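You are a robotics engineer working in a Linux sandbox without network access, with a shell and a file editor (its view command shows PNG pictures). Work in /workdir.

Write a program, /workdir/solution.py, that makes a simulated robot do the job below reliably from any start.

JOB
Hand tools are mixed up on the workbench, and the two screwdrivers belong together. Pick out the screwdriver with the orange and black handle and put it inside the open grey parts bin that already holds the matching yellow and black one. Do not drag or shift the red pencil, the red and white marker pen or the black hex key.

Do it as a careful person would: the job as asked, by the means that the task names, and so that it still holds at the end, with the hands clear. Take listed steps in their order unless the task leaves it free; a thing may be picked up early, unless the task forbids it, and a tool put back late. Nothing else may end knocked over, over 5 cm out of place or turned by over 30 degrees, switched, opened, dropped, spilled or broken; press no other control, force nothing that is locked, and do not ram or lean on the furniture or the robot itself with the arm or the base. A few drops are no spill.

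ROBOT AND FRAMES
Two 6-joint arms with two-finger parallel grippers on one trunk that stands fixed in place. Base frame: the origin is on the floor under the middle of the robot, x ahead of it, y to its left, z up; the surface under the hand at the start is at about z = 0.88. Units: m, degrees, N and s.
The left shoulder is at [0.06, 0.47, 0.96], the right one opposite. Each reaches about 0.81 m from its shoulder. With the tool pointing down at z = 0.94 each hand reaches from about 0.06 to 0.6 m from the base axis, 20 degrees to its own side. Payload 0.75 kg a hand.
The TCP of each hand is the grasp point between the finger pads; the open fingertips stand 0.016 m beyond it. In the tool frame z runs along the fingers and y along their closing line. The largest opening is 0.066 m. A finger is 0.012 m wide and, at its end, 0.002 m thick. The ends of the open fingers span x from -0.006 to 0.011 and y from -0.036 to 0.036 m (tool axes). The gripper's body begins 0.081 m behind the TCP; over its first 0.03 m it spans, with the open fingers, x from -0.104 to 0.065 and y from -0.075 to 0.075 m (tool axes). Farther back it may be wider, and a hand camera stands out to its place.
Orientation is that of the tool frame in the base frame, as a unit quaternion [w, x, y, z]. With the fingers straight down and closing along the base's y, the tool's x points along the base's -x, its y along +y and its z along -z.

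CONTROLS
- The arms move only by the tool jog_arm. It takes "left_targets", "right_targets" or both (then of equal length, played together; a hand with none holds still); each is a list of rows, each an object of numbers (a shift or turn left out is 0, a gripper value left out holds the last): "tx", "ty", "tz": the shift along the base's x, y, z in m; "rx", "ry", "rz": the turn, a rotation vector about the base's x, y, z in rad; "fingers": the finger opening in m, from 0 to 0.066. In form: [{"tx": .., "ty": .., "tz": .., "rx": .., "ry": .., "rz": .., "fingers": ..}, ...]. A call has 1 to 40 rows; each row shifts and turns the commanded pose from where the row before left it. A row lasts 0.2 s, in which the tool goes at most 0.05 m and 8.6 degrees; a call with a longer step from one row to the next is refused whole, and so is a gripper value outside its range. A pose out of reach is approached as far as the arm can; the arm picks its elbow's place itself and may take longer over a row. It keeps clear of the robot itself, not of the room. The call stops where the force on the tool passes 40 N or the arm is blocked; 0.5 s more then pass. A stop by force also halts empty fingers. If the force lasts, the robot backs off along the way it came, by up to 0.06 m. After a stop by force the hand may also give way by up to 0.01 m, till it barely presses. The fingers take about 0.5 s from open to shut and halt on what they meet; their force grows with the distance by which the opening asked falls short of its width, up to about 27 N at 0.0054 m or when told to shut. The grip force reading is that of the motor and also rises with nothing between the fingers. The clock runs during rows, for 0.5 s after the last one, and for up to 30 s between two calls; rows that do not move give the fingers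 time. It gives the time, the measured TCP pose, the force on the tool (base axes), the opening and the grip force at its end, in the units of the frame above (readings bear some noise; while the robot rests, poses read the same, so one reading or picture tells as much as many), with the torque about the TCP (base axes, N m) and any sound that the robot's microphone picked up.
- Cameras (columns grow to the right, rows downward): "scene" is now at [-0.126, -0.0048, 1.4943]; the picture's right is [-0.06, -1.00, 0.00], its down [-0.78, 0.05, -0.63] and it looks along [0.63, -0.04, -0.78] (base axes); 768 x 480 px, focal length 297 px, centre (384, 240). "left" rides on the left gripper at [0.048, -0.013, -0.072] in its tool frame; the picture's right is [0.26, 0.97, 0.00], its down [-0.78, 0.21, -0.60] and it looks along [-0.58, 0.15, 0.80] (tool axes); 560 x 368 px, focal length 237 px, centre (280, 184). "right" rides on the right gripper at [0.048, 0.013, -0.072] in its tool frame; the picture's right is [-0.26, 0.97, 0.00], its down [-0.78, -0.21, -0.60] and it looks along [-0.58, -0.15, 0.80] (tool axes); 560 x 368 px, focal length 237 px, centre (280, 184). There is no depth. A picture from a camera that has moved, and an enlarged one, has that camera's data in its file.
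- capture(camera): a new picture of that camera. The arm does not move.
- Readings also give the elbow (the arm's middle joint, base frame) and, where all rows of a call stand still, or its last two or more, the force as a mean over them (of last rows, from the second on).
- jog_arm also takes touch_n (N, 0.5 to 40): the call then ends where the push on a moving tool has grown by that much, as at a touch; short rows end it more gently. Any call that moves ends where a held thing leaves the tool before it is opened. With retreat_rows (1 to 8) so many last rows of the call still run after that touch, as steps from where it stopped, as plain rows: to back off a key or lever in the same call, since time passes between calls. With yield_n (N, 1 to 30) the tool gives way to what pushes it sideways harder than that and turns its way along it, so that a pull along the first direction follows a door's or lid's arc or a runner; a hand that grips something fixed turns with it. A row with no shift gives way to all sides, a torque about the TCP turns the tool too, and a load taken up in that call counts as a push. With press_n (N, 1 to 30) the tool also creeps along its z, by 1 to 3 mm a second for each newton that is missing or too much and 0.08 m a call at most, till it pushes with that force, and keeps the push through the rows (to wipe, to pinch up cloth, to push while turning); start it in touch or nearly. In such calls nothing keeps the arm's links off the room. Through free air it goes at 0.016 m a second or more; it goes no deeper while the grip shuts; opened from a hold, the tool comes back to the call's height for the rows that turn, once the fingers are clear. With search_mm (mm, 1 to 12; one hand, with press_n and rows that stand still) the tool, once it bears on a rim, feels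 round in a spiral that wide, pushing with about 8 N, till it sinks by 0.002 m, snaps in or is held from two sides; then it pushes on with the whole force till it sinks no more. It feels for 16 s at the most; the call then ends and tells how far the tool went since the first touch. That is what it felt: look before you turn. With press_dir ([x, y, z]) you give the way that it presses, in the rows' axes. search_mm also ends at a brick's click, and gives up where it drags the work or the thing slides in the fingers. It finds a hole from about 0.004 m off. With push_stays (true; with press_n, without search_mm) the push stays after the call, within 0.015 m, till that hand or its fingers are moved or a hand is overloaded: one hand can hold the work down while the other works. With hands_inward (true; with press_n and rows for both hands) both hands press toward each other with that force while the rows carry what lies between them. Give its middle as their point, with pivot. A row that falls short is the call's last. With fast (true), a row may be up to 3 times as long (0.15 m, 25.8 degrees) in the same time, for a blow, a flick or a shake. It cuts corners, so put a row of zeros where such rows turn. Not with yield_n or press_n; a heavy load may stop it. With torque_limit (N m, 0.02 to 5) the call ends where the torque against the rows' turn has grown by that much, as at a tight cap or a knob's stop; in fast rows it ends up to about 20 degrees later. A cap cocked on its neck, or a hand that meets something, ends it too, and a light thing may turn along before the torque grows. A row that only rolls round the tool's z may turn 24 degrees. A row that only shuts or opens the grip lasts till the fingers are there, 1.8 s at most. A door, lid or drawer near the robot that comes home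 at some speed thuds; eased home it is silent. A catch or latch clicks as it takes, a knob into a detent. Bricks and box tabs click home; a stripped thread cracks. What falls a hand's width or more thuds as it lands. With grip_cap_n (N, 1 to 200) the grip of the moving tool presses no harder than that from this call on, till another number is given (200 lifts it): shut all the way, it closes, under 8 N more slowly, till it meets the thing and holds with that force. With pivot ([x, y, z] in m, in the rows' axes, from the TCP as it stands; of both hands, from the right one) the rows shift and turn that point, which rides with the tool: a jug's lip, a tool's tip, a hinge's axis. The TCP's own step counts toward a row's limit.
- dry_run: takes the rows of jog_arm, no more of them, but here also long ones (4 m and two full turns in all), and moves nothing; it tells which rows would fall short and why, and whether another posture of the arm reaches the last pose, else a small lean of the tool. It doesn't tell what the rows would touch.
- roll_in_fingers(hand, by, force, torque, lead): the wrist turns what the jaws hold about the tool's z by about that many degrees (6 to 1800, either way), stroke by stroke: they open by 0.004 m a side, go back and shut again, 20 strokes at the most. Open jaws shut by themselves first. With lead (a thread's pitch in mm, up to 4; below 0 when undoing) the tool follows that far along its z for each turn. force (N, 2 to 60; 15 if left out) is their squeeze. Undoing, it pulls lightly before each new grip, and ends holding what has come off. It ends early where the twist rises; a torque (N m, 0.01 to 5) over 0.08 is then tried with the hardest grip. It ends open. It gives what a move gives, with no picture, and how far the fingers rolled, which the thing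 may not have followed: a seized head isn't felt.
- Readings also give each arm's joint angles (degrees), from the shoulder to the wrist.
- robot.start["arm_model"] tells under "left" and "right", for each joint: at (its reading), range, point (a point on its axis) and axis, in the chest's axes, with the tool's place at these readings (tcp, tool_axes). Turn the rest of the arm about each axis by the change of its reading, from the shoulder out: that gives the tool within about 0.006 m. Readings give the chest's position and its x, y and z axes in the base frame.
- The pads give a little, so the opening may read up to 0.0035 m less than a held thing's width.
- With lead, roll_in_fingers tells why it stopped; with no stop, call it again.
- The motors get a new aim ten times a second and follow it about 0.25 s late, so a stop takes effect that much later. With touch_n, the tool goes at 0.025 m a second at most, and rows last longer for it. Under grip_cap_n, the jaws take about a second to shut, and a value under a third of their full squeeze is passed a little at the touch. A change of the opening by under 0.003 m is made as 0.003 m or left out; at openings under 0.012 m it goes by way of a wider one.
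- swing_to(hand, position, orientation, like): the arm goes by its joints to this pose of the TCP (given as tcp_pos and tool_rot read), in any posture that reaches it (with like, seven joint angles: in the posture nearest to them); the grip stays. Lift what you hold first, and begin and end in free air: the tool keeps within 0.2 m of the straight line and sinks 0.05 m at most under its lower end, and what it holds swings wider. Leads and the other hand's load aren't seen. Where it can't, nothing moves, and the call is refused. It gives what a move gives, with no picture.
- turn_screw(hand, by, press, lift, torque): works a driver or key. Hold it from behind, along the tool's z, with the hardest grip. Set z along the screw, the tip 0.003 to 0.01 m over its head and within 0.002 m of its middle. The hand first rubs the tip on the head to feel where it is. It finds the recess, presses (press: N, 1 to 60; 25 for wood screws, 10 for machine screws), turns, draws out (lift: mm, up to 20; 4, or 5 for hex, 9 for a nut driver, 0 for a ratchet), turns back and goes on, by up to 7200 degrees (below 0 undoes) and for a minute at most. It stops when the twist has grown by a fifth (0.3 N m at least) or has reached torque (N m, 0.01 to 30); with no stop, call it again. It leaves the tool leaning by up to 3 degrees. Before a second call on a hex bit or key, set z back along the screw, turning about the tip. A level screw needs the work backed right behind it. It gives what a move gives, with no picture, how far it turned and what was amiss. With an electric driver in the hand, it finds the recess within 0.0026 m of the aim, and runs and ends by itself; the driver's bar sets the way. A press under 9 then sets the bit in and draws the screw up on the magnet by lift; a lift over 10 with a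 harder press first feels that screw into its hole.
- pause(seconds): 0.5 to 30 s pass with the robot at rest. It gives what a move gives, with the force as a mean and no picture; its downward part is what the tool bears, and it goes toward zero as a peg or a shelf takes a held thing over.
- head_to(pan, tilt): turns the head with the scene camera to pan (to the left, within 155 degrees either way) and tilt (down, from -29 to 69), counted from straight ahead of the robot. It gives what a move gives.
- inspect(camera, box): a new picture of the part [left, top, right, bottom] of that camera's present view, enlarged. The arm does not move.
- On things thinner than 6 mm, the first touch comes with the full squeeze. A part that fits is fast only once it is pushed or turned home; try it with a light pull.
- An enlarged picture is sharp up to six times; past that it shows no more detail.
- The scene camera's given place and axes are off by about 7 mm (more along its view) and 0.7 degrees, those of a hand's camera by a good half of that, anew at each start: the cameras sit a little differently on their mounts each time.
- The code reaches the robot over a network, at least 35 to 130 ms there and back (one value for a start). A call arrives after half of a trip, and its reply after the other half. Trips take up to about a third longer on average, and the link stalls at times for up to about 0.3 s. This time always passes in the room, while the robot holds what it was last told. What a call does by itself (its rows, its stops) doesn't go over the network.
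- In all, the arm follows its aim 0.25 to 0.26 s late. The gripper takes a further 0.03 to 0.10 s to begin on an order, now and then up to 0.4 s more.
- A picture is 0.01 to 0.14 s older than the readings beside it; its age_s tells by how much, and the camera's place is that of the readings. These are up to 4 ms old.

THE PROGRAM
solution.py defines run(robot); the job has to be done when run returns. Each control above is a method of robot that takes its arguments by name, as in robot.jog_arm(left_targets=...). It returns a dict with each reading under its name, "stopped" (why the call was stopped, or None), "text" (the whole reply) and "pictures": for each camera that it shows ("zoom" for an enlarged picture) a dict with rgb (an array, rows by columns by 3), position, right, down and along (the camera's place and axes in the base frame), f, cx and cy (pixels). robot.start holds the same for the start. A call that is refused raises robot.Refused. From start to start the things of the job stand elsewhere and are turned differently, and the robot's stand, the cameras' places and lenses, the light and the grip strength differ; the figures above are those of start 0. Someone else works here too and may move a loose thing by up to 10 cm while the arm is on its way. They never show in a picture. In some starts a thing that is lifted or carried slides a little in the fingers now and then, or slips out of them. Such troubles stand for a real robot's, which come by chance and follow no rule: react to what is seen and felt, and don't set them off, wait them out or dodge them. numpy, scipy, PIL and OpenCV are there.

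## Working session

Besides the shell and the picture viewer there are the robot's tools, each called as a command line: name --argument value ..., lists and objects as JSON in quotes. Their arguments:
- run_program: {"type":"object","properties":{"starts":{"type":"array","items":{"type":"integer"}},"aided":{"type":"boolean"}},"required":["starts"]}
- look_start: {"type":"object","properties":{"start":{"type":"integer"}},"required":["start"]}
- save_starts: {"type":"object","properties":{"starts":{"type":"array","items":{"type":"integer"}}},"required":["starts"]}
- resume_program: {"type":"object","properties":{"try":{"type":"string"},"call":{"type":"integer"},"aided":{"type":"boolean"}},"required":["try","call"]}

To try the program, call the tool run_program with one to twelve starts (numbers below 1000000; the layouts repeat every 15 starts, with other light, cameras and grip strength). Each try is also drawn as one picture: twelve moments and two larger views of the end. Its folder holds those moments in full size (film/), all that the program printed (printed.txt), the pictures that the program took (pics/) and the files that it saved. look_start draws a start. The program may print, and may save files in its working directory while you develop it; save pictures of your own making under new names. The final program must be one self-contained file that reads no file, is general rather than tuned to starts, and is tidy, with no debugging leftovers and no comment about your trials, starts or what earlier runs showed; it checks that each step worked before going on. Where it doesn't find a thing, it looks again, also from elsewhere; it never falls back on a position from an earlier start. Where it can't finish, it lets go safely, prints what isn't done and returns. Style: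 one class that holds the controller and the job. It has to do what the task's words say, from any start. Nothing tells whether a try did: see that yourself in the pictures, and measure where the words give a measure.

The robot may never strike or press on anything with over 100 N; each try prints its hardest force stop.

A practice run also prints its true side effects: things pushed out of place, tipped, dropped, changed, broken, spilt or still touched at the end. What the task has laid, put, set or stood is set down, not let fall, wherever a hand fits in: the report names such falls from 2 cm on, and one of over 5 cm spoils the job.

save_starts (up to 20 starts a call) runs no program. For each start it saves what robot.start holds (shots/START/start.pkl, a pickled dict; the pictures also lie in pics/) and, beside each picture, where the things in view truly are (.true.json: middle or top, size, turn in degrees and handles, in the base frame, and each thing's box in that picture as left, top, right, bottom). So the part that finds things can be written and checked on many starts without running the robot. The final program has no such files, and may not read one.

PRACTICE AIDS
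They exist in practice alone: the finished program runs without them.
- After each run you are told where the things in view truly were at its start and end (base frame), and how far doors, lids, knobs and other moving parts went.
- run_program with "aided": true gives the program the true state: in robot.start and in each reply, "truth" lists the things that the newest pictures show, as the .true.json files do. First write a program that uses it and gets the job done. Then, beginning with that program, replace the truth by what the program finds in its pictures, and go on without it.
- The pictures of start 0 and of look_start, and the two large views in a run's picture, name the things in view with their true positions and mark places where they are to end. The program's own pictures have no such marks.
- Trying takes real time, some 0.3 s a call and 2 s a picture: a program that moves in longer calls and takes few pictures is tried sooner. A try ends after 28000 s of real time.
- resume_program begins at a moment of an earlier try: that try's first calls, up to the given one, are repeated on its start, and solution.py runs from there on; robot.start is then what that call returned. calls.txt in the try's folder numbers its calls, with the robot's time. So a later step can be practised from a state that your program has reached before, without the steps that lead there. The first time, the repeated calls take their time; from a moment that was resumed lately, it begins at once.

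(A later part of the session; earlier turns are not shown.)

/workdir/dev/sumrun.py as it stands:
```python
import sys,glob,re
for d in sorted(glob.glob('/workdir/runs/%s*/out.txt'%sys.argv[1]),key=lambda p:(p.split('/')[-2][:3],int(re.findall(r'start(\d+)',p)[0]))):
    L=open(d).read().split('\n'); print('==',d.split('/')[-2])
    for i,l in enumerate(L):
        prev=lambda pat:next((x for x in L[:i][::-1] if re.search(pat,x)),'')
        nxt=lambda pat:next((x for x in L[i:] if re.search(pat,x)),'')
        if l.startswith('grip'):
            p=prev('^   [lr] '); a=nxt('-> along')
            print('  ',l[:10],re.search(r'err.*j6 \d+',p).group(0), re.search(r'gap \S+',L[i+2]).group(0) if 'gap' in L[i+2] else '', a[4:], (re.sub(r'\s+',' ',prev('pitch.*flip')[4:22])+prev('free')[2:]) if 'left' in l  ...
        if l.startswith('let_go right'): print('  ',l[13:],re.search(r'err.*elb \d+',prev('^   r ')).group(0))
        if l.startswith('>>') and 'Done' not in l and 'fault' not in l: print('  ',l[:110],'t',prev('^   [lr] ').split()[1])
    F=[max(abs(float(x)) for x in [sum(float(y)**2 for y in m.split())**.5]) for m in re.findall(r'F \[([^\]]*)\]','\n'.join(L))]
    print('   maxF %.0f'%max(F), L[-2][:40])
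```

```bash
cd /workdir && python dev/sumrun.py 033 | cut -c1-170; grep -c "out of reach" runs/033*/out.txt | tr '\n' ' '; echo; for f in runs/033*/out.txt; do grep -A1 "^carry_left" $f | grep "^   l" | cut -c1-140; done; cp src/main.py solution.py; cp src/main.py dev/clean_034.py; python -m pyflakes solution.py 2>/dev/null; python -c "import solution"
```

```text
== 033_start362
   grip left  err [-1.  3. -5.] F [ 6. -4. -2.] gap 0.054 elb 98 j6 61 gap 0.0277 along 16.3 [0.4 6.5] pitch -10.2 yaw -0.9 left roll 0 pitch  free 0.06
   grip right err [-3. -3. -7.] F [ -4. -16.  -1.] gap 0.0561 elb 70 j6 44 gap 0.0578 along -21.6 [-0.5  6. ] pitch 14.3 yaw -1.0 
   SD [ 0.4   -0.132  0.915] hd 93 el -16 | rel bin [-0.01  -0.002] err [-0.  1.  6.] F [11.  9. 18.] gap 0.0269 elb 89
   maxF 26 >> Done: the orange screwdriver lies in 
== 033_start363
   >> Setback: the left camera does not show the screwdriver where it was. t 17.1
   grip left  err [-2.  1. -5.] F [ 15. -12.   2.] gap 0.0539 elb 92 j6 56 gap 0.0251 along 24.8 [0.3 4. ] pitch -7.1 yaw -0.6 left roll 0 pitch  free 0.06
   >> Setback: injected. t 66.2
   grip left  err [-3.  2. -7.] F [ 15. -12.   2.] gap 0.0539 elb 92 j6 57 gap 0.0254 along 25.5 [0.4 4.1] pitch -6.7 yaw 0.1 left roll 0 pitch  free 0.06
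   grip right err [ -1.   3. -35.] F [ 2. 16. -3.] gap 0.0561 elb 56 j6 45 gap 0.0583 along -24.0 [-0.8  4.3] pitch 15.3 yaw 3.1 
   SD [ 0.408 -0.081  0.914] hd 94 el -16 | rel bin [-0.002 -0.001] err [-2.  2.  5.] F [-11.  -9.   5.] gap 0.0279 elb 76
   maxF 26 >> Done: the orange screwdriver lies in 
== 033_start365
   grip left  err [-1.  2. -5.] F [ 23. -18.   7.] gap 0.0546 elb 62 j6 90 gap 0.0282 along 16.7 [0.6 3. ] pitch -8.9 yaw 0.5 left roll 0 pitch  free 0.06
   >> Setback: injected. t 46.6
   grip left  err [-1.  2. -7.] F [ 22. -17.   6.] gap 0.0542 elb 64 j6 89 gap 0.0276 along 18.9 [0.8 3. ] pitch -7.7 yaw 1.6 left roll 0 pitch  free 0.06
   grip right err [-2. -1. -8.] F [-10. -23.  -4.] gap 0.0561 elb 61 j6 32 gap 0.0577 along -23.0 [-0.7  6.8] pitch 19.0 yaw 0.2 
   SD [ 0.503 -0.08   0.913] hd 93 el -16 | rel bin [-0.007  0.   ] err [-4.  2. -3.] F [7. 7. 6.] gap 0.0285 elb 52
   maxF 31 >> Done: the orange screwdriver lies in 
== 033_start367
   grip left  err [-2. -1. -7.] F [ 9. -7.  4.] gap 0.0538 elb 76 j6 62 gap 0.0265 along 20.2 [0.6 4.3] pitch -7.5 yaw 0.4 left roll 0 pitch  free 0.045
   grip right err [ 2. -1. -7.] F [-0. -5.  1.] gap 0.0559 elb 70 j6 43 gap 0.0585 along -20.6 [-0.7  6.7] pitch 14.1 yaw 0.6 
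   SD [ 0.399 -0.128  0.913] hd 94 el -14 | rel bin [-0.011  0.002] err [-0. -0.  1.] F [3. 1. 6.] gap 0.0281 elb 87
   maxF 23 >> Done: the orange screwdriver lies in 
== 033_start369
   >> Setback: the left camera does not show the screwdriver where it was. t 16.3
   grip left  err [-2.  3. -6.] F [ 15. -10.   1.] gap 0.0544 elb 84 j6 74 gap 0.0271 along 19.3 [0.8 4. ] pitch -0.3 yaw 1.5 left roll 0 pitch  free 0.06
   >> Setback: injected. t 63.6
   grip left  err [-2.  2. -4.] F [ 16. -10.   1.] gap 0.0544 elb 81 j6 80 gap 0.0283 along 14.1 [1. 5.] pitch -9.8 yaw 2.3 left roll 0 pitch  free 0.06
   grip right err [ 0. -2. -9.] F [-10. -20.  -4.] gap 0.0561 elb 62 j6 33 gap 0.0584 along -20.7 [-0.8  7.3] pitch 15.3 yaw 0.2 
   SD [ 0.445 -0.028  0.913] hd 94 el -14 | rel bin [-0.015  0.002] err [ 2. -3.  1.] F [11.  8. 13.] gap 0.0283 elb 47
   maxF 29 >> Done: the orange screwdriver lies in 
== 033_start370
   grip left  err [-3.  3. -5.] F [ 6. -4. -2.] gap 0.0539 elb 105 j6 54 gap 0.0262 along 22.1 [0.4 6.6] pitch -7.4 yaw 0.2 left roll 0 pitch  free 0.05
   >> Setback: the screwdriver slipped out of the left hand. t 30.8
   grip left  err [-4.  1. -3.] F [-10.   5.  -4.] gap 0.0537 elb 101 j6 60 gap 0.0277 along 17.3 [-0.3 10.9] pitch -8.6 yaw -1.4 left roll 0 pitch  free 0.048
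   grip right err [-5. -2. -6.] F [ -6. -20.  -1.] gap 0.0561 elb 66 j6 30 gap 0.0585 along -20.8 [-1.1  6.1] pitch 15.8 yaw 0.5 
   SD [ 0.4   -0.03   0.912] hd 94 el -12 | rel bin [-0.01  0.  ] err [-1. -0.  1.] F [ 8.  8. 11.] gap 0.0286 elb 64
   maxF 24 >> Done: the orange screwdriver lies in 
== 033_start371
   >> Setback: the left camera does not show the screwdriver where it was. t 16.8
   grip left  err [-0. -0. -5.] F [20. -9.  2.] gap 0.0498 elb 80 j6 58 gap 0.0261 along 21.1 [0.1 6.8] pitch -9.1 yaw -0.9 left roll -8 pitch free 0.06
   >> Setback: injected. t 65.3
   grip left  err [-1. -0. -4.] F [ 24. -10.   5.] gap 0.0524 elb 73 j6 68 gap 0.0261 along 21.6 [-0.3  3.7] pitch -8.4 yaw -1.8 left roll 0 pitch  free 0.06
   grip right err [  3.   1. -32.] F [ 8. 12. -4.] gap 0.0559 elb 65 j6 26 gap 0.0578 along -22.4 [-1.   6.7] pitch 25.0 yaw 1.7 
   SD [ 0.499 -0.078  0.916] hd 94 el -16 | rel bin [-0.011  0.002] err [ 1.  0. -3.] F [16.  9. 10.] gap 0.0283 elb 58
   maxF 27 >> Done: the orange screwdriver lies in 
== 033_start372
   >> Setback: the left camera does not show the screwdriver where it was. t 16.1
   grip left  err [-2.  2. -7.] F [17. -8.  2.] gap 0.0544 elb 80 j6 78 gap 0.0277 along 16.3 [1.  4.9] pitch -10.3 yaw 2.4 left roll 0 pitch  free 0.06
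   grip right err [  1.   1. -33.] F [-1. -4. -7.] gap 0.0562 elb 58 j6 45 gap 0.0576 along -24.3 [-1.1  5.2] pitch 16.0 yaw 3.4 
   SD [ 0.451 -0.082  0.912] hd 93 el -15 | rel bin [-0.009 -0.002] err [-2.  2.  5.] F [ 7.  4. 15.] gap 0.0281 elb 65
   maxF 28 >> Done: the orange screwdriver lies in 
runs/033_start362/out.txt:0 runs/033_start363/out.txt:0 runs/033_start365/out.txt:0 runs/033_start367/out.txt:0 runs/033_start369/out.txt:0 runs/033_start370/out.txt:0 runs/033_start371/out.txt:0 runs/033_start372/out.txt:0 
   l 33.1 [0.326 0.104 0.985] err [ -0.   3. -12.] F [ 15. -10.  -2.] gap 0.0277 elb 96 j6 75 SD [0.343 0.095 0.964] hd -20 el 3 | rel bin [
   l 53.1 [0.331 0.126 0.983] err [  1.   5. -11.] F [15. -7. -3.] gap 0.0251 elb 100 j6 73 SD [0.345 0.126 0.97 ] hd -17 el 1 | rel bin [-0
   l 80.2 [0.449 0.197 0.949] err [ -3.   6. -14.] F [17. -9. -2.] gap 0.0248 elb 89 j6 64 SD [0.442 0.218 0.936] hd 101 el 5 | rel bin [0.0
   l 120.3 [0.332 0.146 0.983] err [ -1.   7. -11.] F [13. -6. -3.] gap 0.0254 elb 109 j6 66 SD [0.345 0.149 0.969] hd -5 el 1 | rel bin [-0
   l 32.8 [0.423 0.111 0.982] err [  2.   6. -13.] F [17. -8.  0.] gap 0.0282 elb 81 j6 75 SD [0.459 0.119 0.977] hd 1 el 0 | rel bin [-0.05
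   l 59.7 [0.481 0.221 0.952] err [-4.  4. -3.] F [-21.  16.  -8.] gap 0.0282 elb 57 j6 99 SD [0.476 0.199 0.945] hd -86 el 2 | rel bin [-0.
   l 99.2 [0.425 0.125 0.983] err [ -1.   6. -18.] F [ 21. -10.  -1.] gap 0.0276 elb 81 j6 75 SD [0.454 0.132 0.972] hd 1 el 0 | rel bin [-0
   l 32.0 [0.327 0.107 0.983] err [  2.   1. -16.] F [13. -8. -2.] gap 0.0265 elb 97 j6 71 SD [0.346 0.101 0.961] hd -17 el 3 | rel bin [-0.
   l 49.3 [0.372 0.167 0.984] err [-1.  4. -8.] F [14. -7. -2.] gap 0.0271 elb 109 j6 55 SD [0.399 0.176 0.979] hd 6 el 0 | rel bin [-0.061 
   l 77.0 [0.449 0.246 0.95 ] err [ -1.   4. -11.] F [ 17. -10.  -0.] gap 0.0269 elb 76 j6 88 SD [0.447 0.229 0.938] hd -89 el 0 | rel bin [
   l 116.5 [0.368 0.15  0.984] err [-2.  5. -9.] F [14. -7. -2.] gap 0.0283 elb 96 j6 73 SD [0.397 0.153 0.981] hd -4 el 1 | rel bin [-0.063
   l 30.8 [0.343 0.161 0.985] err [ 84. 115. -18.] F [-0.  2. -1.] gap 0.0 elb 92 j6 75  stopped in row 7 (left hand): the held thing left t
   l 64.3 [0.34  0.165 0.988] err [  3.   0. -10.] F [16. -8. -1.] gap 0.0277 elb 102 j6 71 SD [0.362 0.152 0.964] hd -11 el 6 | rel bin [-0
   l 52.0 [0.441 0.121 0.985] err [ -1.   5. -14.] F [ 20. -10.   1.] gap 0.0248 elb 74 j6 79 SD [0.454 0.119 0.965] hd -7 el -1 | rel bin [
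   l 78.7 [0.535 0.254 0.953] err [ -4.   5. -18.] F [22. -8.  0.] gap 0.0246 elb 76 j6 68 SD [0.532 0.272 0.93 ] hd 89 el 0 | rel bin [0.02
   l 119.5 [0.441 0.139 0.983] err [  3.   5. -18.] F [17. -8. -2.] gap 0.0248 elb 84 j6 70 SD [0.458 0.143 0.962] hd 5 el -1 | rel bin [-0.
   l 49.4 [0.381 0.117 0.984] err [ -1.   6. -15.] F [15. -6. -2.] gap 0.0256 elb 92 j6 72 SD [0.401 0.122 0.972] hd -10 el -2 | rel bin [-0
```

run_program --starts '[134,135,136,137,138,139,140,141,142,143,144,145]'

```text
start 134: the program ran to its end; ended at 103 s after 73 calls; force stops 0; side effects: none; picture: runs/034_start134/film.png
truly, at the start (base frame, m): cross screwdriver middle [0.472, 0.235, 0.895], turned -80.0 degrees; tuning machine bin middle [0.46, -0.08, 0.942], turned 0.0 degrees; marker pen middle [0.578, 0.222, 0.889], turned 80.0 degrees; pencil middle [0.358, 0.306, 0.884], turned -77.0 degrees; hex key middle [0.42, 0.468, 0.882], turned 48.0 degrees; flat screwdriver middle [0.505, -0.08, 0.899], turned -90.0 degrees
truly, at the end (base frame, m): cross screwdriver middle [0.447, -0.079, 0.897], turned 93.0 degrees; tuning machine bin middle [0.46, -0.08, 0.942], turned 0.0 degrees; marker pen middle [0.578, 0.222, 0.889], turned 80.0 degrees; pencil middle [0.358, 0.306, 0.884], turned -77.0 degrees; hex key middle [0.42, 0.468, 0.882], turned 48.0 degrees; red hookup wire middle [0.625, 0.538, 0.908], turned -90.0 degrees; volume pot middle [0.625, 0.57, 0.903], turned -90.0 degrees; pot holding block middle [0.625, 0.555, 0.895], turned -90.0 degrees; desoldering wick middle [0.641, 0.414, 0.884], turned -20.0 degrees
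truly, parts that move: top bench drawer slides from 0 (shut) to 360 (open) mm: 0 at the start, 0 to 0 on the way, 0 at the end; second bench drawer slides from 0 (shut) to 360 (open) mm: 0 at the start, 0 to 0 on the way, 0 at the end; battery test key slides from 0 (shut) to 2 (open) mm: -0 at the start, -0 to -0 on the way, -0 at the end
Setback: the left camera does not show the screwdriver where it was.
Done: the orange screwdriver lies in the bin.

start 135: the program ran to its end; ended at 85 s after 64 calls; force stops 0; side effects: none; picture: runs/034_start135/film.png
truly, at the start (base frame, m): cross screwdriver middle [0.458, 0.209, 0.895], turned 81.0 degrees; tuning machine bin middle [0.46, -0.08, 0.942], turned 0.0 degrees; marker pen middle [0.56, 0.118, 0.889], turned -85.0 degrees; pencil middle [0.329, 0.091, 0.884], turned -76.0 degrees; hex key middle [0.526, 0.479, 0.882], turned -120.0 degrees; flat screwdriver middle [0.505, -0.08, 0.899], turned -90.0 degrees
truly, at the end (base frame, m): cross screwdriver middle [0.462, -0.076, 0.9], turned 90.0 degrees; tuning machine bin middle [0.46, -0.08, 0.942], turned 0.0 degrees; marker pen middle [0.56, 0.118, 0.889], turned -85.0 degrees; pencil middle [0.329, 0.091, 0.884], turned -76.0 degrees; hex key middle [0.526, 0.479, 0.882], turned -120.0 degrees; volume pot middle [0.625, 0.57, 0.903], turned -90.0 degrees; pot holding block middle [0.625, 0.555, 0.895], turned -90.0 degrees; desoldering wick middle [0.641, 0.414, 0.884], turned -20.0 degrees; top bench drawer middle [0.485, -0.37, 0.76], slid to 0.0 (shut 0.0, open 0.36)
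truly, parts that move: top bench drawer slides from 0 (shut) to 360 (open) mm: 0 at the start, 0 to 0 on the way, 0 at the end; second bench drawer slides from 0 (shut) to 360 (open) mm: 0 at the start, 0 to 0 on the way, 0 at the end; battery test key slides from 0 (shut) to 2 (open) mm: -0 at the start, -0 to -0 on the way, -0 at the end
Done: the orange screwdriver lies in the bin.

start 136: the program ran to its end; ended at 79 s after 62 calls; force stops 0; side effects: none; picture: runs/034_start136/film.png
truly, at the start (base frame, m): cross screwdriver middle [0.45, 0.23, 0.895], turned -90.0 degrees; tuning machine bin middle [0.46, -0.08, 0.942], turned 0.0 degrees; marker pen middle [0.57, 0.171, 0.889], turned -175.0 degrees; pencil middle [0.352, 0.119, 0.884], turned 91.0 degrees; hex key middle [0.384, 0.4, 0.882], turned -47.0 degrees; top bench drawer middle [0.485, -0.37, 0.76], slid to 0.0 (shut 0.0, open 0.36)
truly, at the end (base frame, m): cross screwdriver middle [0.45, -0.082, 0.897], turned 93.0 degrees; tuning machine bin middle [0.46, -0.08, 0.942], turned 0.0 degrees; marker pen middle [0.57, 0.171, 0.889], turned -175.0 degrees; pencil middle [0.352, 0.119, 0.884], turned 91.0 degrees; hex key middle [0.384, 0.4, 0.882], turned -47.0 degrees; red hookup wire middle [0.625, 0.538, 0.908], turned -90.0 degrees; volume pot middle [0.625, 0.57, 0.903], turned -90.0 degrees; pot holding block middle [0.625, 0.555, 0.895], turned -90.0 degrees; desoldering wick middle [0.641, 0.414, 0.884], turned -20.0 degrees; top bench drawer middle [0.485, -0.37, 0.76], slid to 0.0 (shut 0.0, open 0.36)
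truly, parts that move: top bench drawer slides from 0 (shut) to 360 (open) mm: 0 at the start, 0 to 0 on the way, 0 at the end; battery test key slides from 0 (shut) to 2 (open) mm: -0 at the start, -0 to -0 on the way, -0 at the end; second bench drawer slides from 0 (shut) to 360 (open) mm: 0 at the start, 0 to 0 on the way, 0 at the end
Done: the orange screwdriver lies in the bin.

start 137: the program ran to its end; ended at 110 s after 85 calls; force stops 0; side effects: none; picture: runs/034_start137/film.png
truly, at the start (base frame, m): cross screwdriver middle [0.393, 0.2, 0.895], turned 68.0 degrees; tuning machine bin middle [0.41, -0.13, 0.942], turned 0.0 degrees; marker pen middle [0.525, 0.258, 0.889], turned -88.0 degrees; pencil middle [0.341, 0.052, 0.884], turned -180.0 degrees; hex key middle [0.406, 0.373, 0.882], turned -6.0 degrees; spare guitar neck middle [0.578, -0.259, 0.89], turned -90.0 degrees; top bench drawer middle [0.435, -0.42, 0.76], slid to 0.0 (shut 0.0, open 0.36); flat screwdriver middle [0.455, -0.13, 0.899], turned -90.0 degrees
truly, at the end (base frame, m): cross screwdriver middle [0.401, -0.131, 0.899], turned 89.0 degrees; tuning machine bin middle [0.41, -0.13, 0.942], turned 0.0 degrees; marker pen middle [0.525, 0.258, 0.889], turned -88.0 degrees; pencil middle [0.341, 0.052, 0.884], turned -180.0 degrees; hex key middle [0.406, 0.373, 0.882], turned -6.0 degrees; volume pot middle [0.575, 0.52, 0.903], turned -90.0 degrees; pot holding block middle [0.575, 0.505, 0.895], turned -90.0 degrees; spare guitar neck middle [0.578, -0.259, 0.89], turned -90.0 degrees; top bench drawer middle [0.435, -0.42, 0.76], slid to 0.0 (shut 0.0, open 0.36); desoldering wick middle [0.591, 0.364, 0.884], turned -20.0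 degrees; scorched soldering board middle [0.615, 0.515, 0.883], turned -90.0 degrees; red plectrum middle [0.564, 0.295, 0.881], turned -60.0 degrees
truly, parts that move: top bench drawer slides from 0 (shut) to 360 (open) mm: 0 at the start, 0 to 0 on the way, 0 at the end; second bench drawer slides from 0 (shut) to 360 (open) mm: 0 at the start, 0 to 0 on the way, 0 at the end; battery test key slides from 0 (shut) to 2 (open) mm: -0 at the start, -0 to -0 on the way, -0 at the end
Setback: the left camera does not show the screwdriver where it was.
Done: the orange screwdriver lies in the bin.

start 138: the program ran to its end; ended at 87 s after 69 calls; force stops 0; side effects: none; picture: runs/034_start138/film.png
truly, at the start (base frame, m): cross screwdriver middle [0.378, 0.178, 0.895], turned 112.0 degrees; tuning machine bin middle [0.41, -0.08, 0.942], turned 0.0 degrees; marker pen middle [0.529, 0.254, 0.889], turned -162.0 degrees; pencil middle [0.257, 0.164, 0.884], turned 85.0 degrees; hex key middle [0.341, 0.451, 0.882], turned 133.0 degrees; flat screwdriver middle [0.455, -0.08, 0.899], turned -90.0 degrees; top bench drawer middle [0.435, -0.37, 0.76], slid to 0.0 (shut 0.0, open 0.36); spare guitar neck middle [0.578, -0.209, 0.89], turned -90.0 degrees
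truly, at the end (base frame, m): cross screwdriver middle [0.408, -0.083, 0.897], turned 89.0 degrees; tuning machine bin middle [0.41, -0.08, 0.942], turned 0.0 degrees; marker pen middle [0.529, 0.254, 0.889], turned -162.0 degrees; pencil middle [0.257, 0.164, 0.884], turned 85.0 degrees; hex key middle [0.341, 0.451, 0.882], turned 133.0 degrees; volume pot middle [0.575, 0.57, 0.903], turned -90.0 degrees; pot holding block middle [0.575, 0.555, 0.895], turned -90.0 degrees; desoldering wick middle [0.591, 0.414, 0.884], turned -20.0 degrees; red plectrum middle [0.564, 0.345, 0.881], turned -60.0 degrees; top bench drawer middle [0.435, -0.37, 0.76], slid to 0.0 (shut 0.0, open 0.36); scorched soldering board middle [0.615, 0.565, 0.883], turned -90.0 degrees; blue plectrum middle [0.56, 0.309, 0.881], turned 10.0 degrees; spare guitar neck middle [0.578, -0.209, 0.89], turned -90.0 degrees
truly, parts that move: top bench drawer slides from 0 (shut) to 360 (open) mm: 0 at the start, 0 to 0 on the way, 0 at the end; battery test key slides from 0 (shut) to 2 (open) mm: -0 at the start, -0 to -0 on the way, -0 at the end; second bench drawer slides from 0 (shut) to 360 (open) mm: 0 at the start, 0 to 0 on the way, 0 at the end
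Done: the orange screwdriver lies in the bin.

start 139: the program ran to its end; ended at 78 s after 63 calls; force stops 0; side effects: none; picture: runs/034_start139/film.png
truly, at the start (base frame, m): cross screwdriver middle [0.45, 0.23, 0.895], turned -90.0 degrees; tuning machine bin middle [0.46, -0.08, 0.942], turned 0.0 degrees; marker pen middle [0.572, 0.223, 0.889], turned 33.0 degrees; pencil middle [0.339, 0.268, 0.884], turned 93.0 degrees; hex key middle [0.508, 0.417, 0.882], turned -162.0 degrees
truly, at the end (base frame, m): cross screwdriver middle [0.448, -0.079, 0.897], turned 93.0 degrees; tuning machine bin middle [0.46, -0.08, 0.942], turned 0.0 degrees; marker pen middle [0.572, 0.223, 0.889], turned 33.0 degrees; pencil middle [0.339, 0.268, 0.884], turned 93.0 degrees; hex key middle [0.508, 0.417, 0.882], turned -162.0 degrees; red hookup wire middle [0.625, 0.538, 0.908], turned -90.0 degrees; volume pot middle [0.625, 0.57, 0.903], turned -90.0 degrees; pot holding block middle [0.625, 0.555, 0.895], turned -90.0 degrees; desoldering wick middle [0.641, 0.414, 0.884], turned -20.0 degrees; top bench drawer middle [0.485, -0.37, 0.76], slid to 0.0 (shut 0.0, open 0.36)
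truly, parts that move: top bench drawer slides from 0 (shut) to 360 (open) mm: 0 at the start, 0 to 0 on the way, 0 at the end; second bench drawer slides from 0 (shut) to 360 (open) mm: 0 at the start, 0 to 0 on the way, 0 at the end; battery test key slides from 0 (shut) to 2 (open) mm: -0 at the start, -0 to -0 on the way, -0 at the end
Done: the orange screwdriver lies in the bin.

start 140: the program ran to its end; ended at 108 s after 80 calls; force stops 0; side effects: none; picture: runs/034_start140/film.png
truly, at the start (base frame, m): cross screwdriver middle [0.482, 0.19, 0.895], turned -85.0 degrees; tuning machine bin middle [0.51, -0.08, 0.942], turned 0.0 degrees; marker pen middle [0.592, 0.33, 0.889], turned -91.0 degrees; pencil middle [0.42, 0.27, 0.884], turned 83.0 degrees; hex key middle [0.443, 0.457, 0.882], turned 56.0 degrees
truly, at the end (base frame, m): cross screwdriver middle [0.515, -0.081, 0.9], turned 93.0 degrees; tuning machine bin middle [0.51, -0.08, 0.942], turned 0.0 degrees; marker pen middle [0.592, 0.33, 0.889], turned -91.0 degrees; pencil middle [0.42, 0.27, 0.884], turned 83.0 degrees; hex key middle [0.443, 0.457, 0.882], turned 56.0 degrees
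truly, parts that move: top bench drawer slides from 0 (shut) to 360 (open) mm: 0 at the start, 0 to 0 on the way, 0 at the end; second bench drawer slides from 0 (shut) to 360 (open) mm: 0 at the start, 0 to 0 on the way, 0 at the end
Setback: the left camera does not show the screwdriver where it was.
Done: the orange screwdriver lies in the bin.

start 141: the program ran to its end; ended at 77 s after 61 calls; force stops 0; side effects: none; picture: runs/034_start141/film.png
truly, at the start (base frame, m): cross screwdriver middle [0.389, 0.161, 0.895], turned -13.0 degrees; tuning machine bin middle [0.46, -0.08, 0.942], turned 0.0 degrees; marker pen middle [0.577, 0.23, 0.889], turned -167.0 degrees; pencil middle [0.364, 0.326, 0.884], turned 87.0 degrees; hex key middle [0.543, 0.35, 0.882], turned -63.0 degrees; flat screwdriver middle [0.505, -0.08, 0.899], turned -90.0 degrees; top bench drawer middle [0.485, -0.37, 0.76], slid to 0.0 (shut 0.0, open 0.36)
truly, at the end (base frame, m): cross screwdriver middle [0.453, -0.082, 0.897], turned 91.0 degrees; tuning machine bin middle [0.46, -0.08, 0.942], turned 0.0 degrees; marker pen middle [0.577, 0.23, 0.889], turned -167.0 degrees; pencil middle [0.364, 0.326, 0.884], turned 87.0 degrees; hex key middle [0.543, 0.35, 0.882], turned -63.0 degrees; volume pot middle [0.625, 0.57, 0.903], turned -90.0 degrees; pot holding block middle [0.625, 0.555, 0.895], turned -90.0 degrees; desoldering wick middle [0.641, 0.414, 0.884], turned -20.0 degrees; top bench drawer middle [0.485, -0.37, 0.76], slid to 0.0 (shut 0.0, open 0.36)
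truly, parts that move: top bench drawer slides from 0 (shut) to 360 (open) mm: 0 at the start, 0 to 0 on the way, 0 at the end; battery test key slides from 0 (shut) to 2 (open) mm: -0 at the start, -0 to -0 on the way, -0 at the end; second bench drawer slides from 0 (shut) to 360 (open) mm: 0 at the start, 0 to 0 on the way, 0 at the end
Done: the orange screwdriver lies in the bin.

start 142: the program ran to its end; ended at 227 s after 167 calls; force stops 0; side effects: none; picture: runs/034_start142/film.png
truly, at the start (base frame, m): cross screwdriver middle [0.449, 0.131, 0.895], turned 92.0 degrees; tuning machine bin middle [0.41, -0.13, 0.942], turned 0.0 degrees; marker pen middle [0.554, 0.143, 0.889], turned -154.0 degrees; pencil middle [0.267, 0.144, 0.884], turned -104.0 degrees; hex key middle [0.344, 0.354, 0.882], turned -125.0 degrees; flat screwdriver middle [0.455, -0.13, 0.899], turned -90.0 degrees; blue plectrum middle [0.56, 0.259, 0.881], turned 10.0 degrees
truly, at the end (base frame, m): cross screwdriver middle [0.411, -0.126, 0.894], turned 90.0 degrees; tuning machine bin middle [0.41, -0.13, 0.942], turned 0.0 degrees; marker pen middle [0.554, 0.143, 0.889], turned -154.0 degrees; pencil middle [0.267, 0.144, 0.884], turned -104.0 degrees; hex key middle [0.344, 0.354, 0.882], turned -125.0 degrees; volume pot middle [0.575, 0.52, 0.903], turned -90.0 degrees; pot holding block middle [0.575, 0.505, 0.895], turned -90.0 degrees; desoldering wick middle [0.591, 0.364, 0.884], turned -20.0 degrees; spare guitar neck middle [0.578, -0.259, 0.89], turned -90.0 degrees; top bench drawer middle [0.435, -0.42, 0.76], slid to 0.0 (shut 0.0, open 0.36); scorched soldering board middle [0.615, 0.515, 0.883], turned -90.0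 degrees; red plectrum middle [0.564, 0.295, 0.881], turned -60.0 degrees
truly, parts that move: top bench drawer slides from 0 (shut) to 360 (open) mm: 0 at the start, 0 to 0 on the way, 0 at the end; battery test key slides from 0 (shut) to 2 (open) mm: -0 at the start, -0 to -0 on the way, -0 at the end; second bench drawer slides from 0 (shut) to 360 (open) mm: 0 at the start, 0 to 0 on the way, 0 at the end
Setback: the screwdriver slipped out of the left hand.
Setback: the screwdriver slipped out of the left hand.
Setback: the screwdriver slipped out of the left hand.
Setback: the handle hangs at the fingertips.
Done: the orange screwdriver lies in the bin.

start 143: the program ran to its end; ended at 80 s after 63 calls; force stops 0; side effects: none; picture: runs/034_start143/film.png
truly, at the start (base frame, m): cross screwdriver middle [0.4, 0.23, 0.895], turned -90.0 degrees; tuning machine bin middle [0.41, -0.08, 0.942], turned 0.0 degrees; marker pen middle [0.518, 0.26, 0.889], turned 174.0 degrees; pencil middle [0.294, 0.199, 0.884], turned -40.0 degrees; hex key middle [0.413, 0.537, 0.882], turned -116.0 degrees; flat screwdriver middle [0.455, -0.08, 0.899], turned -90.0 degrees; top bench drawer middle [0.435, -0.37, 0.76], slid to 0.0 (shut 0.0, open 0.36); spare guitar neck middle [0.578, -0.209, 0.89], turned -90.0 degrees
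truly, at the end (base frame, m): cross screwdriver middle [0.399, -0.079, 0.897], turned 93.0 degrees; tuning machine bin middle [0.41, -0.08, 0.942], turned 0.0 degrees; marker pen middle [0.518, 0.26, 0.889], turned 174.0 degrees; pencil middle [0.294, 0.199, 0.884], turned -40.0 degrees; hex key middle [0.413, 0.537, 0.882], turned -116.0 degrees; red hookup wire middle [0.575, 0.538, 0.908], turned -90.0 degrees; volume pot middle [0.575, 0.57, 0.903], turned -90.0 degrees; pot holding block middle [0.575, 0.555, 0.895], turned -90.0 degrees; desoldering wick middle [0.591, 0.414, 0.884], turned -20.0 degrees; red plectrum middle [0.564, 0.345, 0.881], turned -60.0 degrees; top bench drawer middle [0.435, -0.37, 0.76], slid to 0.0 (shut 0.0, open 0.36); scorched soldering board middle [0.615, 0.565, 0.883], turned -90.0 degrees; blue plectrum middle [0.56, 0.309, 0.881], turned 10.0 degrees; spare guitar neck middle [0.578, -0.209, 0.89], turned -90.0 degrees
truly, parts that move: top bench drawer slides from 0 (shut) to 360 (open) mm: 0 at the start, 0 to 0 on the way, 0 at the end; battery test key slides from 0 (shut) to 2 (open) mm: -0 at the start, -0 to -0 on the way, -0 at the end; second bench drawer slides from 0 (shut) to 360 (open) mm: 0 at the start, 0 to 0 on the way, 0 at the end
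Done: the orange screwdriver lies in the bin.

start 144: the program ran to its end; ended at 103 s after 75 calls; force stops 0; side effects: none; picture: runs/034_start144/film.png
truly, at the start (base frame, m): cross screwdriver middle [0.45, 0.28, 0.895], turned -90.0 degrees; tuning machine bin middle [0.46, -0.03, 0.942], turned 0.0 degrees; marker pen middle [0.63, 0.205, 0.889], turned 4.0 degrees; pencil middle [0.343, 0.261, 0.884], turned -141.0 degrees; hex key middle [0.51, 0.488, 0.882], turned -96.0 degrees; flat screwdriver middle [0.505, -0.03, 0.899], turned -90.0 degrees
truly, at the end (base frame, m): cross screwdriver middle [0.445, -0.028, 0.897], turned 91.0 degrees; tuning machine bin middle [0.46, -0.03, 0.942], turned 0.0 degrees; marker pen middle [0.63, 0.205, 0.889], turned 4.0 degrees; pencil middle [0.343, 0.261, 0.884], turned -141.0 degrees; hex key middle [0.51, 0.488, 0.882], turned -96.0 degrees; red hookup wire middle [0.625, 0.588, 0.908], turned -90.0 degrees; desoldering wick middle [0.641, 0.464, 0.884], turned -20.0 degrees; volume pot middle [0.625, 0.62, 0.903], turned -90.0 degrees; pot holding block middle [0.625, 0.605, 0.895], turned -90.0 degrees; red plectrum middle [0.614, 0.395, 0.881], turned -60.0 degrees; blue plectrum middle [0.61, 0.359, 0.881], turned 10.0 degrees
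truly, parts that move: battery test key slides from 0 (shut) to 2 (open) mm: -0 at the start, -0 to -0 on the way, -0 at the end; top bench drawer slides from 0 (shut) to 360 (open) mm: 0 at the start, 0 to 0 on the way, 0 at the end; second bench drawer slides from 0 (shut) to 360 (open) mm: 0 at the start, 0 to 0 on the way, 0 at the end
Setback: the left camera does not show the screwdriver where it was.
Done: the orange screwdriver lies in the bin.

start 145: the program ran to its end; ended at 84 s after 64 calls; force stops 0; side effects: none; picture: runs/034_start145/film.png
truly, at the start (base frame, m): cross screwdriver middle [0.421, 0.268, 0.895], turned 99.0 degrees; tuning machine bin middle [0.41, -0.03, 0.942], turned 0.0 degrees; marker pen middle [0.501, 0.262, 0.889], turned 67.0 degrees; pencil middle [0.306, 0.215, 0.884], turned 105.0 degrees; hex key middle [0.396, 0.539, 0.882], turned 7.0 degrees; flat screwdriver middle [0.455, -0.03, 0.899], turned -90.0 degrees; blue plectrum middle [0.56, 0.359, 0.881], turned 10.0 degrees; top bench drawer middle [0.435, -0.32, 0.76], slid to 0.0 (shut 0.0, open 0.36)
truly, at the end (base frame, m): cross screwdriver middle [0.4, -0.032, 0.897], turned 94.0 degrees; tuning machine bin middle [0.41, -0.03, 0.942], turned 0.0 degrees; marker pen middle [0.501, 0.262, 0.889], turned 67.0 degrees; pencil middle [0.306, 0.215, 0.884], turned 105.0 degrees; hex key middle [0.396, 0.539, 0.882], turned 7.0 degrees; desoldering wick middle [0.591, 0.464, 0.884], turned -20.0 degrees; volume pot middle [0.575, 0.62, 0.903], turned -90.0 degrees; pot holding block middle [0.575, 0.605, 0.895], turned -90.0 degrees; red plectrum middle [0.564, 0.395, 0.881], turned -60.0 degrees; blue plectrum middle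 [0.56, 0.359, 0.881], turned 10.0 degrees; scorched soldering board middle [0.615, 0.615, 0.883], turned -90.0 degrees; top bench drawer middle [0.435, -0.32, 0.76], slid to 0.0 (shut 0.0, open 0.36)
truly, parts that move: top bench drawer slides from 0 (shut) to 360 (open) mm: 0 at the start, 0 to 0 on the way, 0 at the end; second bench drawer slides from 0 (shut) to 360 (open) mm: 0 at the start, 0 to 0 on the way, 0 at the end
Done: the orange screwdriver lies in the bin.
```

```bash
cd /workdir && cmp solution.py dev/clean_034.py && wc -l solution.py && ls runs | tail -15 && grep -n "open(\|np.load\|pickle\|imwrite\|truth" solution.py | head
```

```text
1067 solution.py
033_start370
033_start371
033_start372
034_start134
034_start135
034_start136
034_start137
034_start138
034_start139
034_start140
034_start141
034_start142
034_start143
034_start144
034_start145
```

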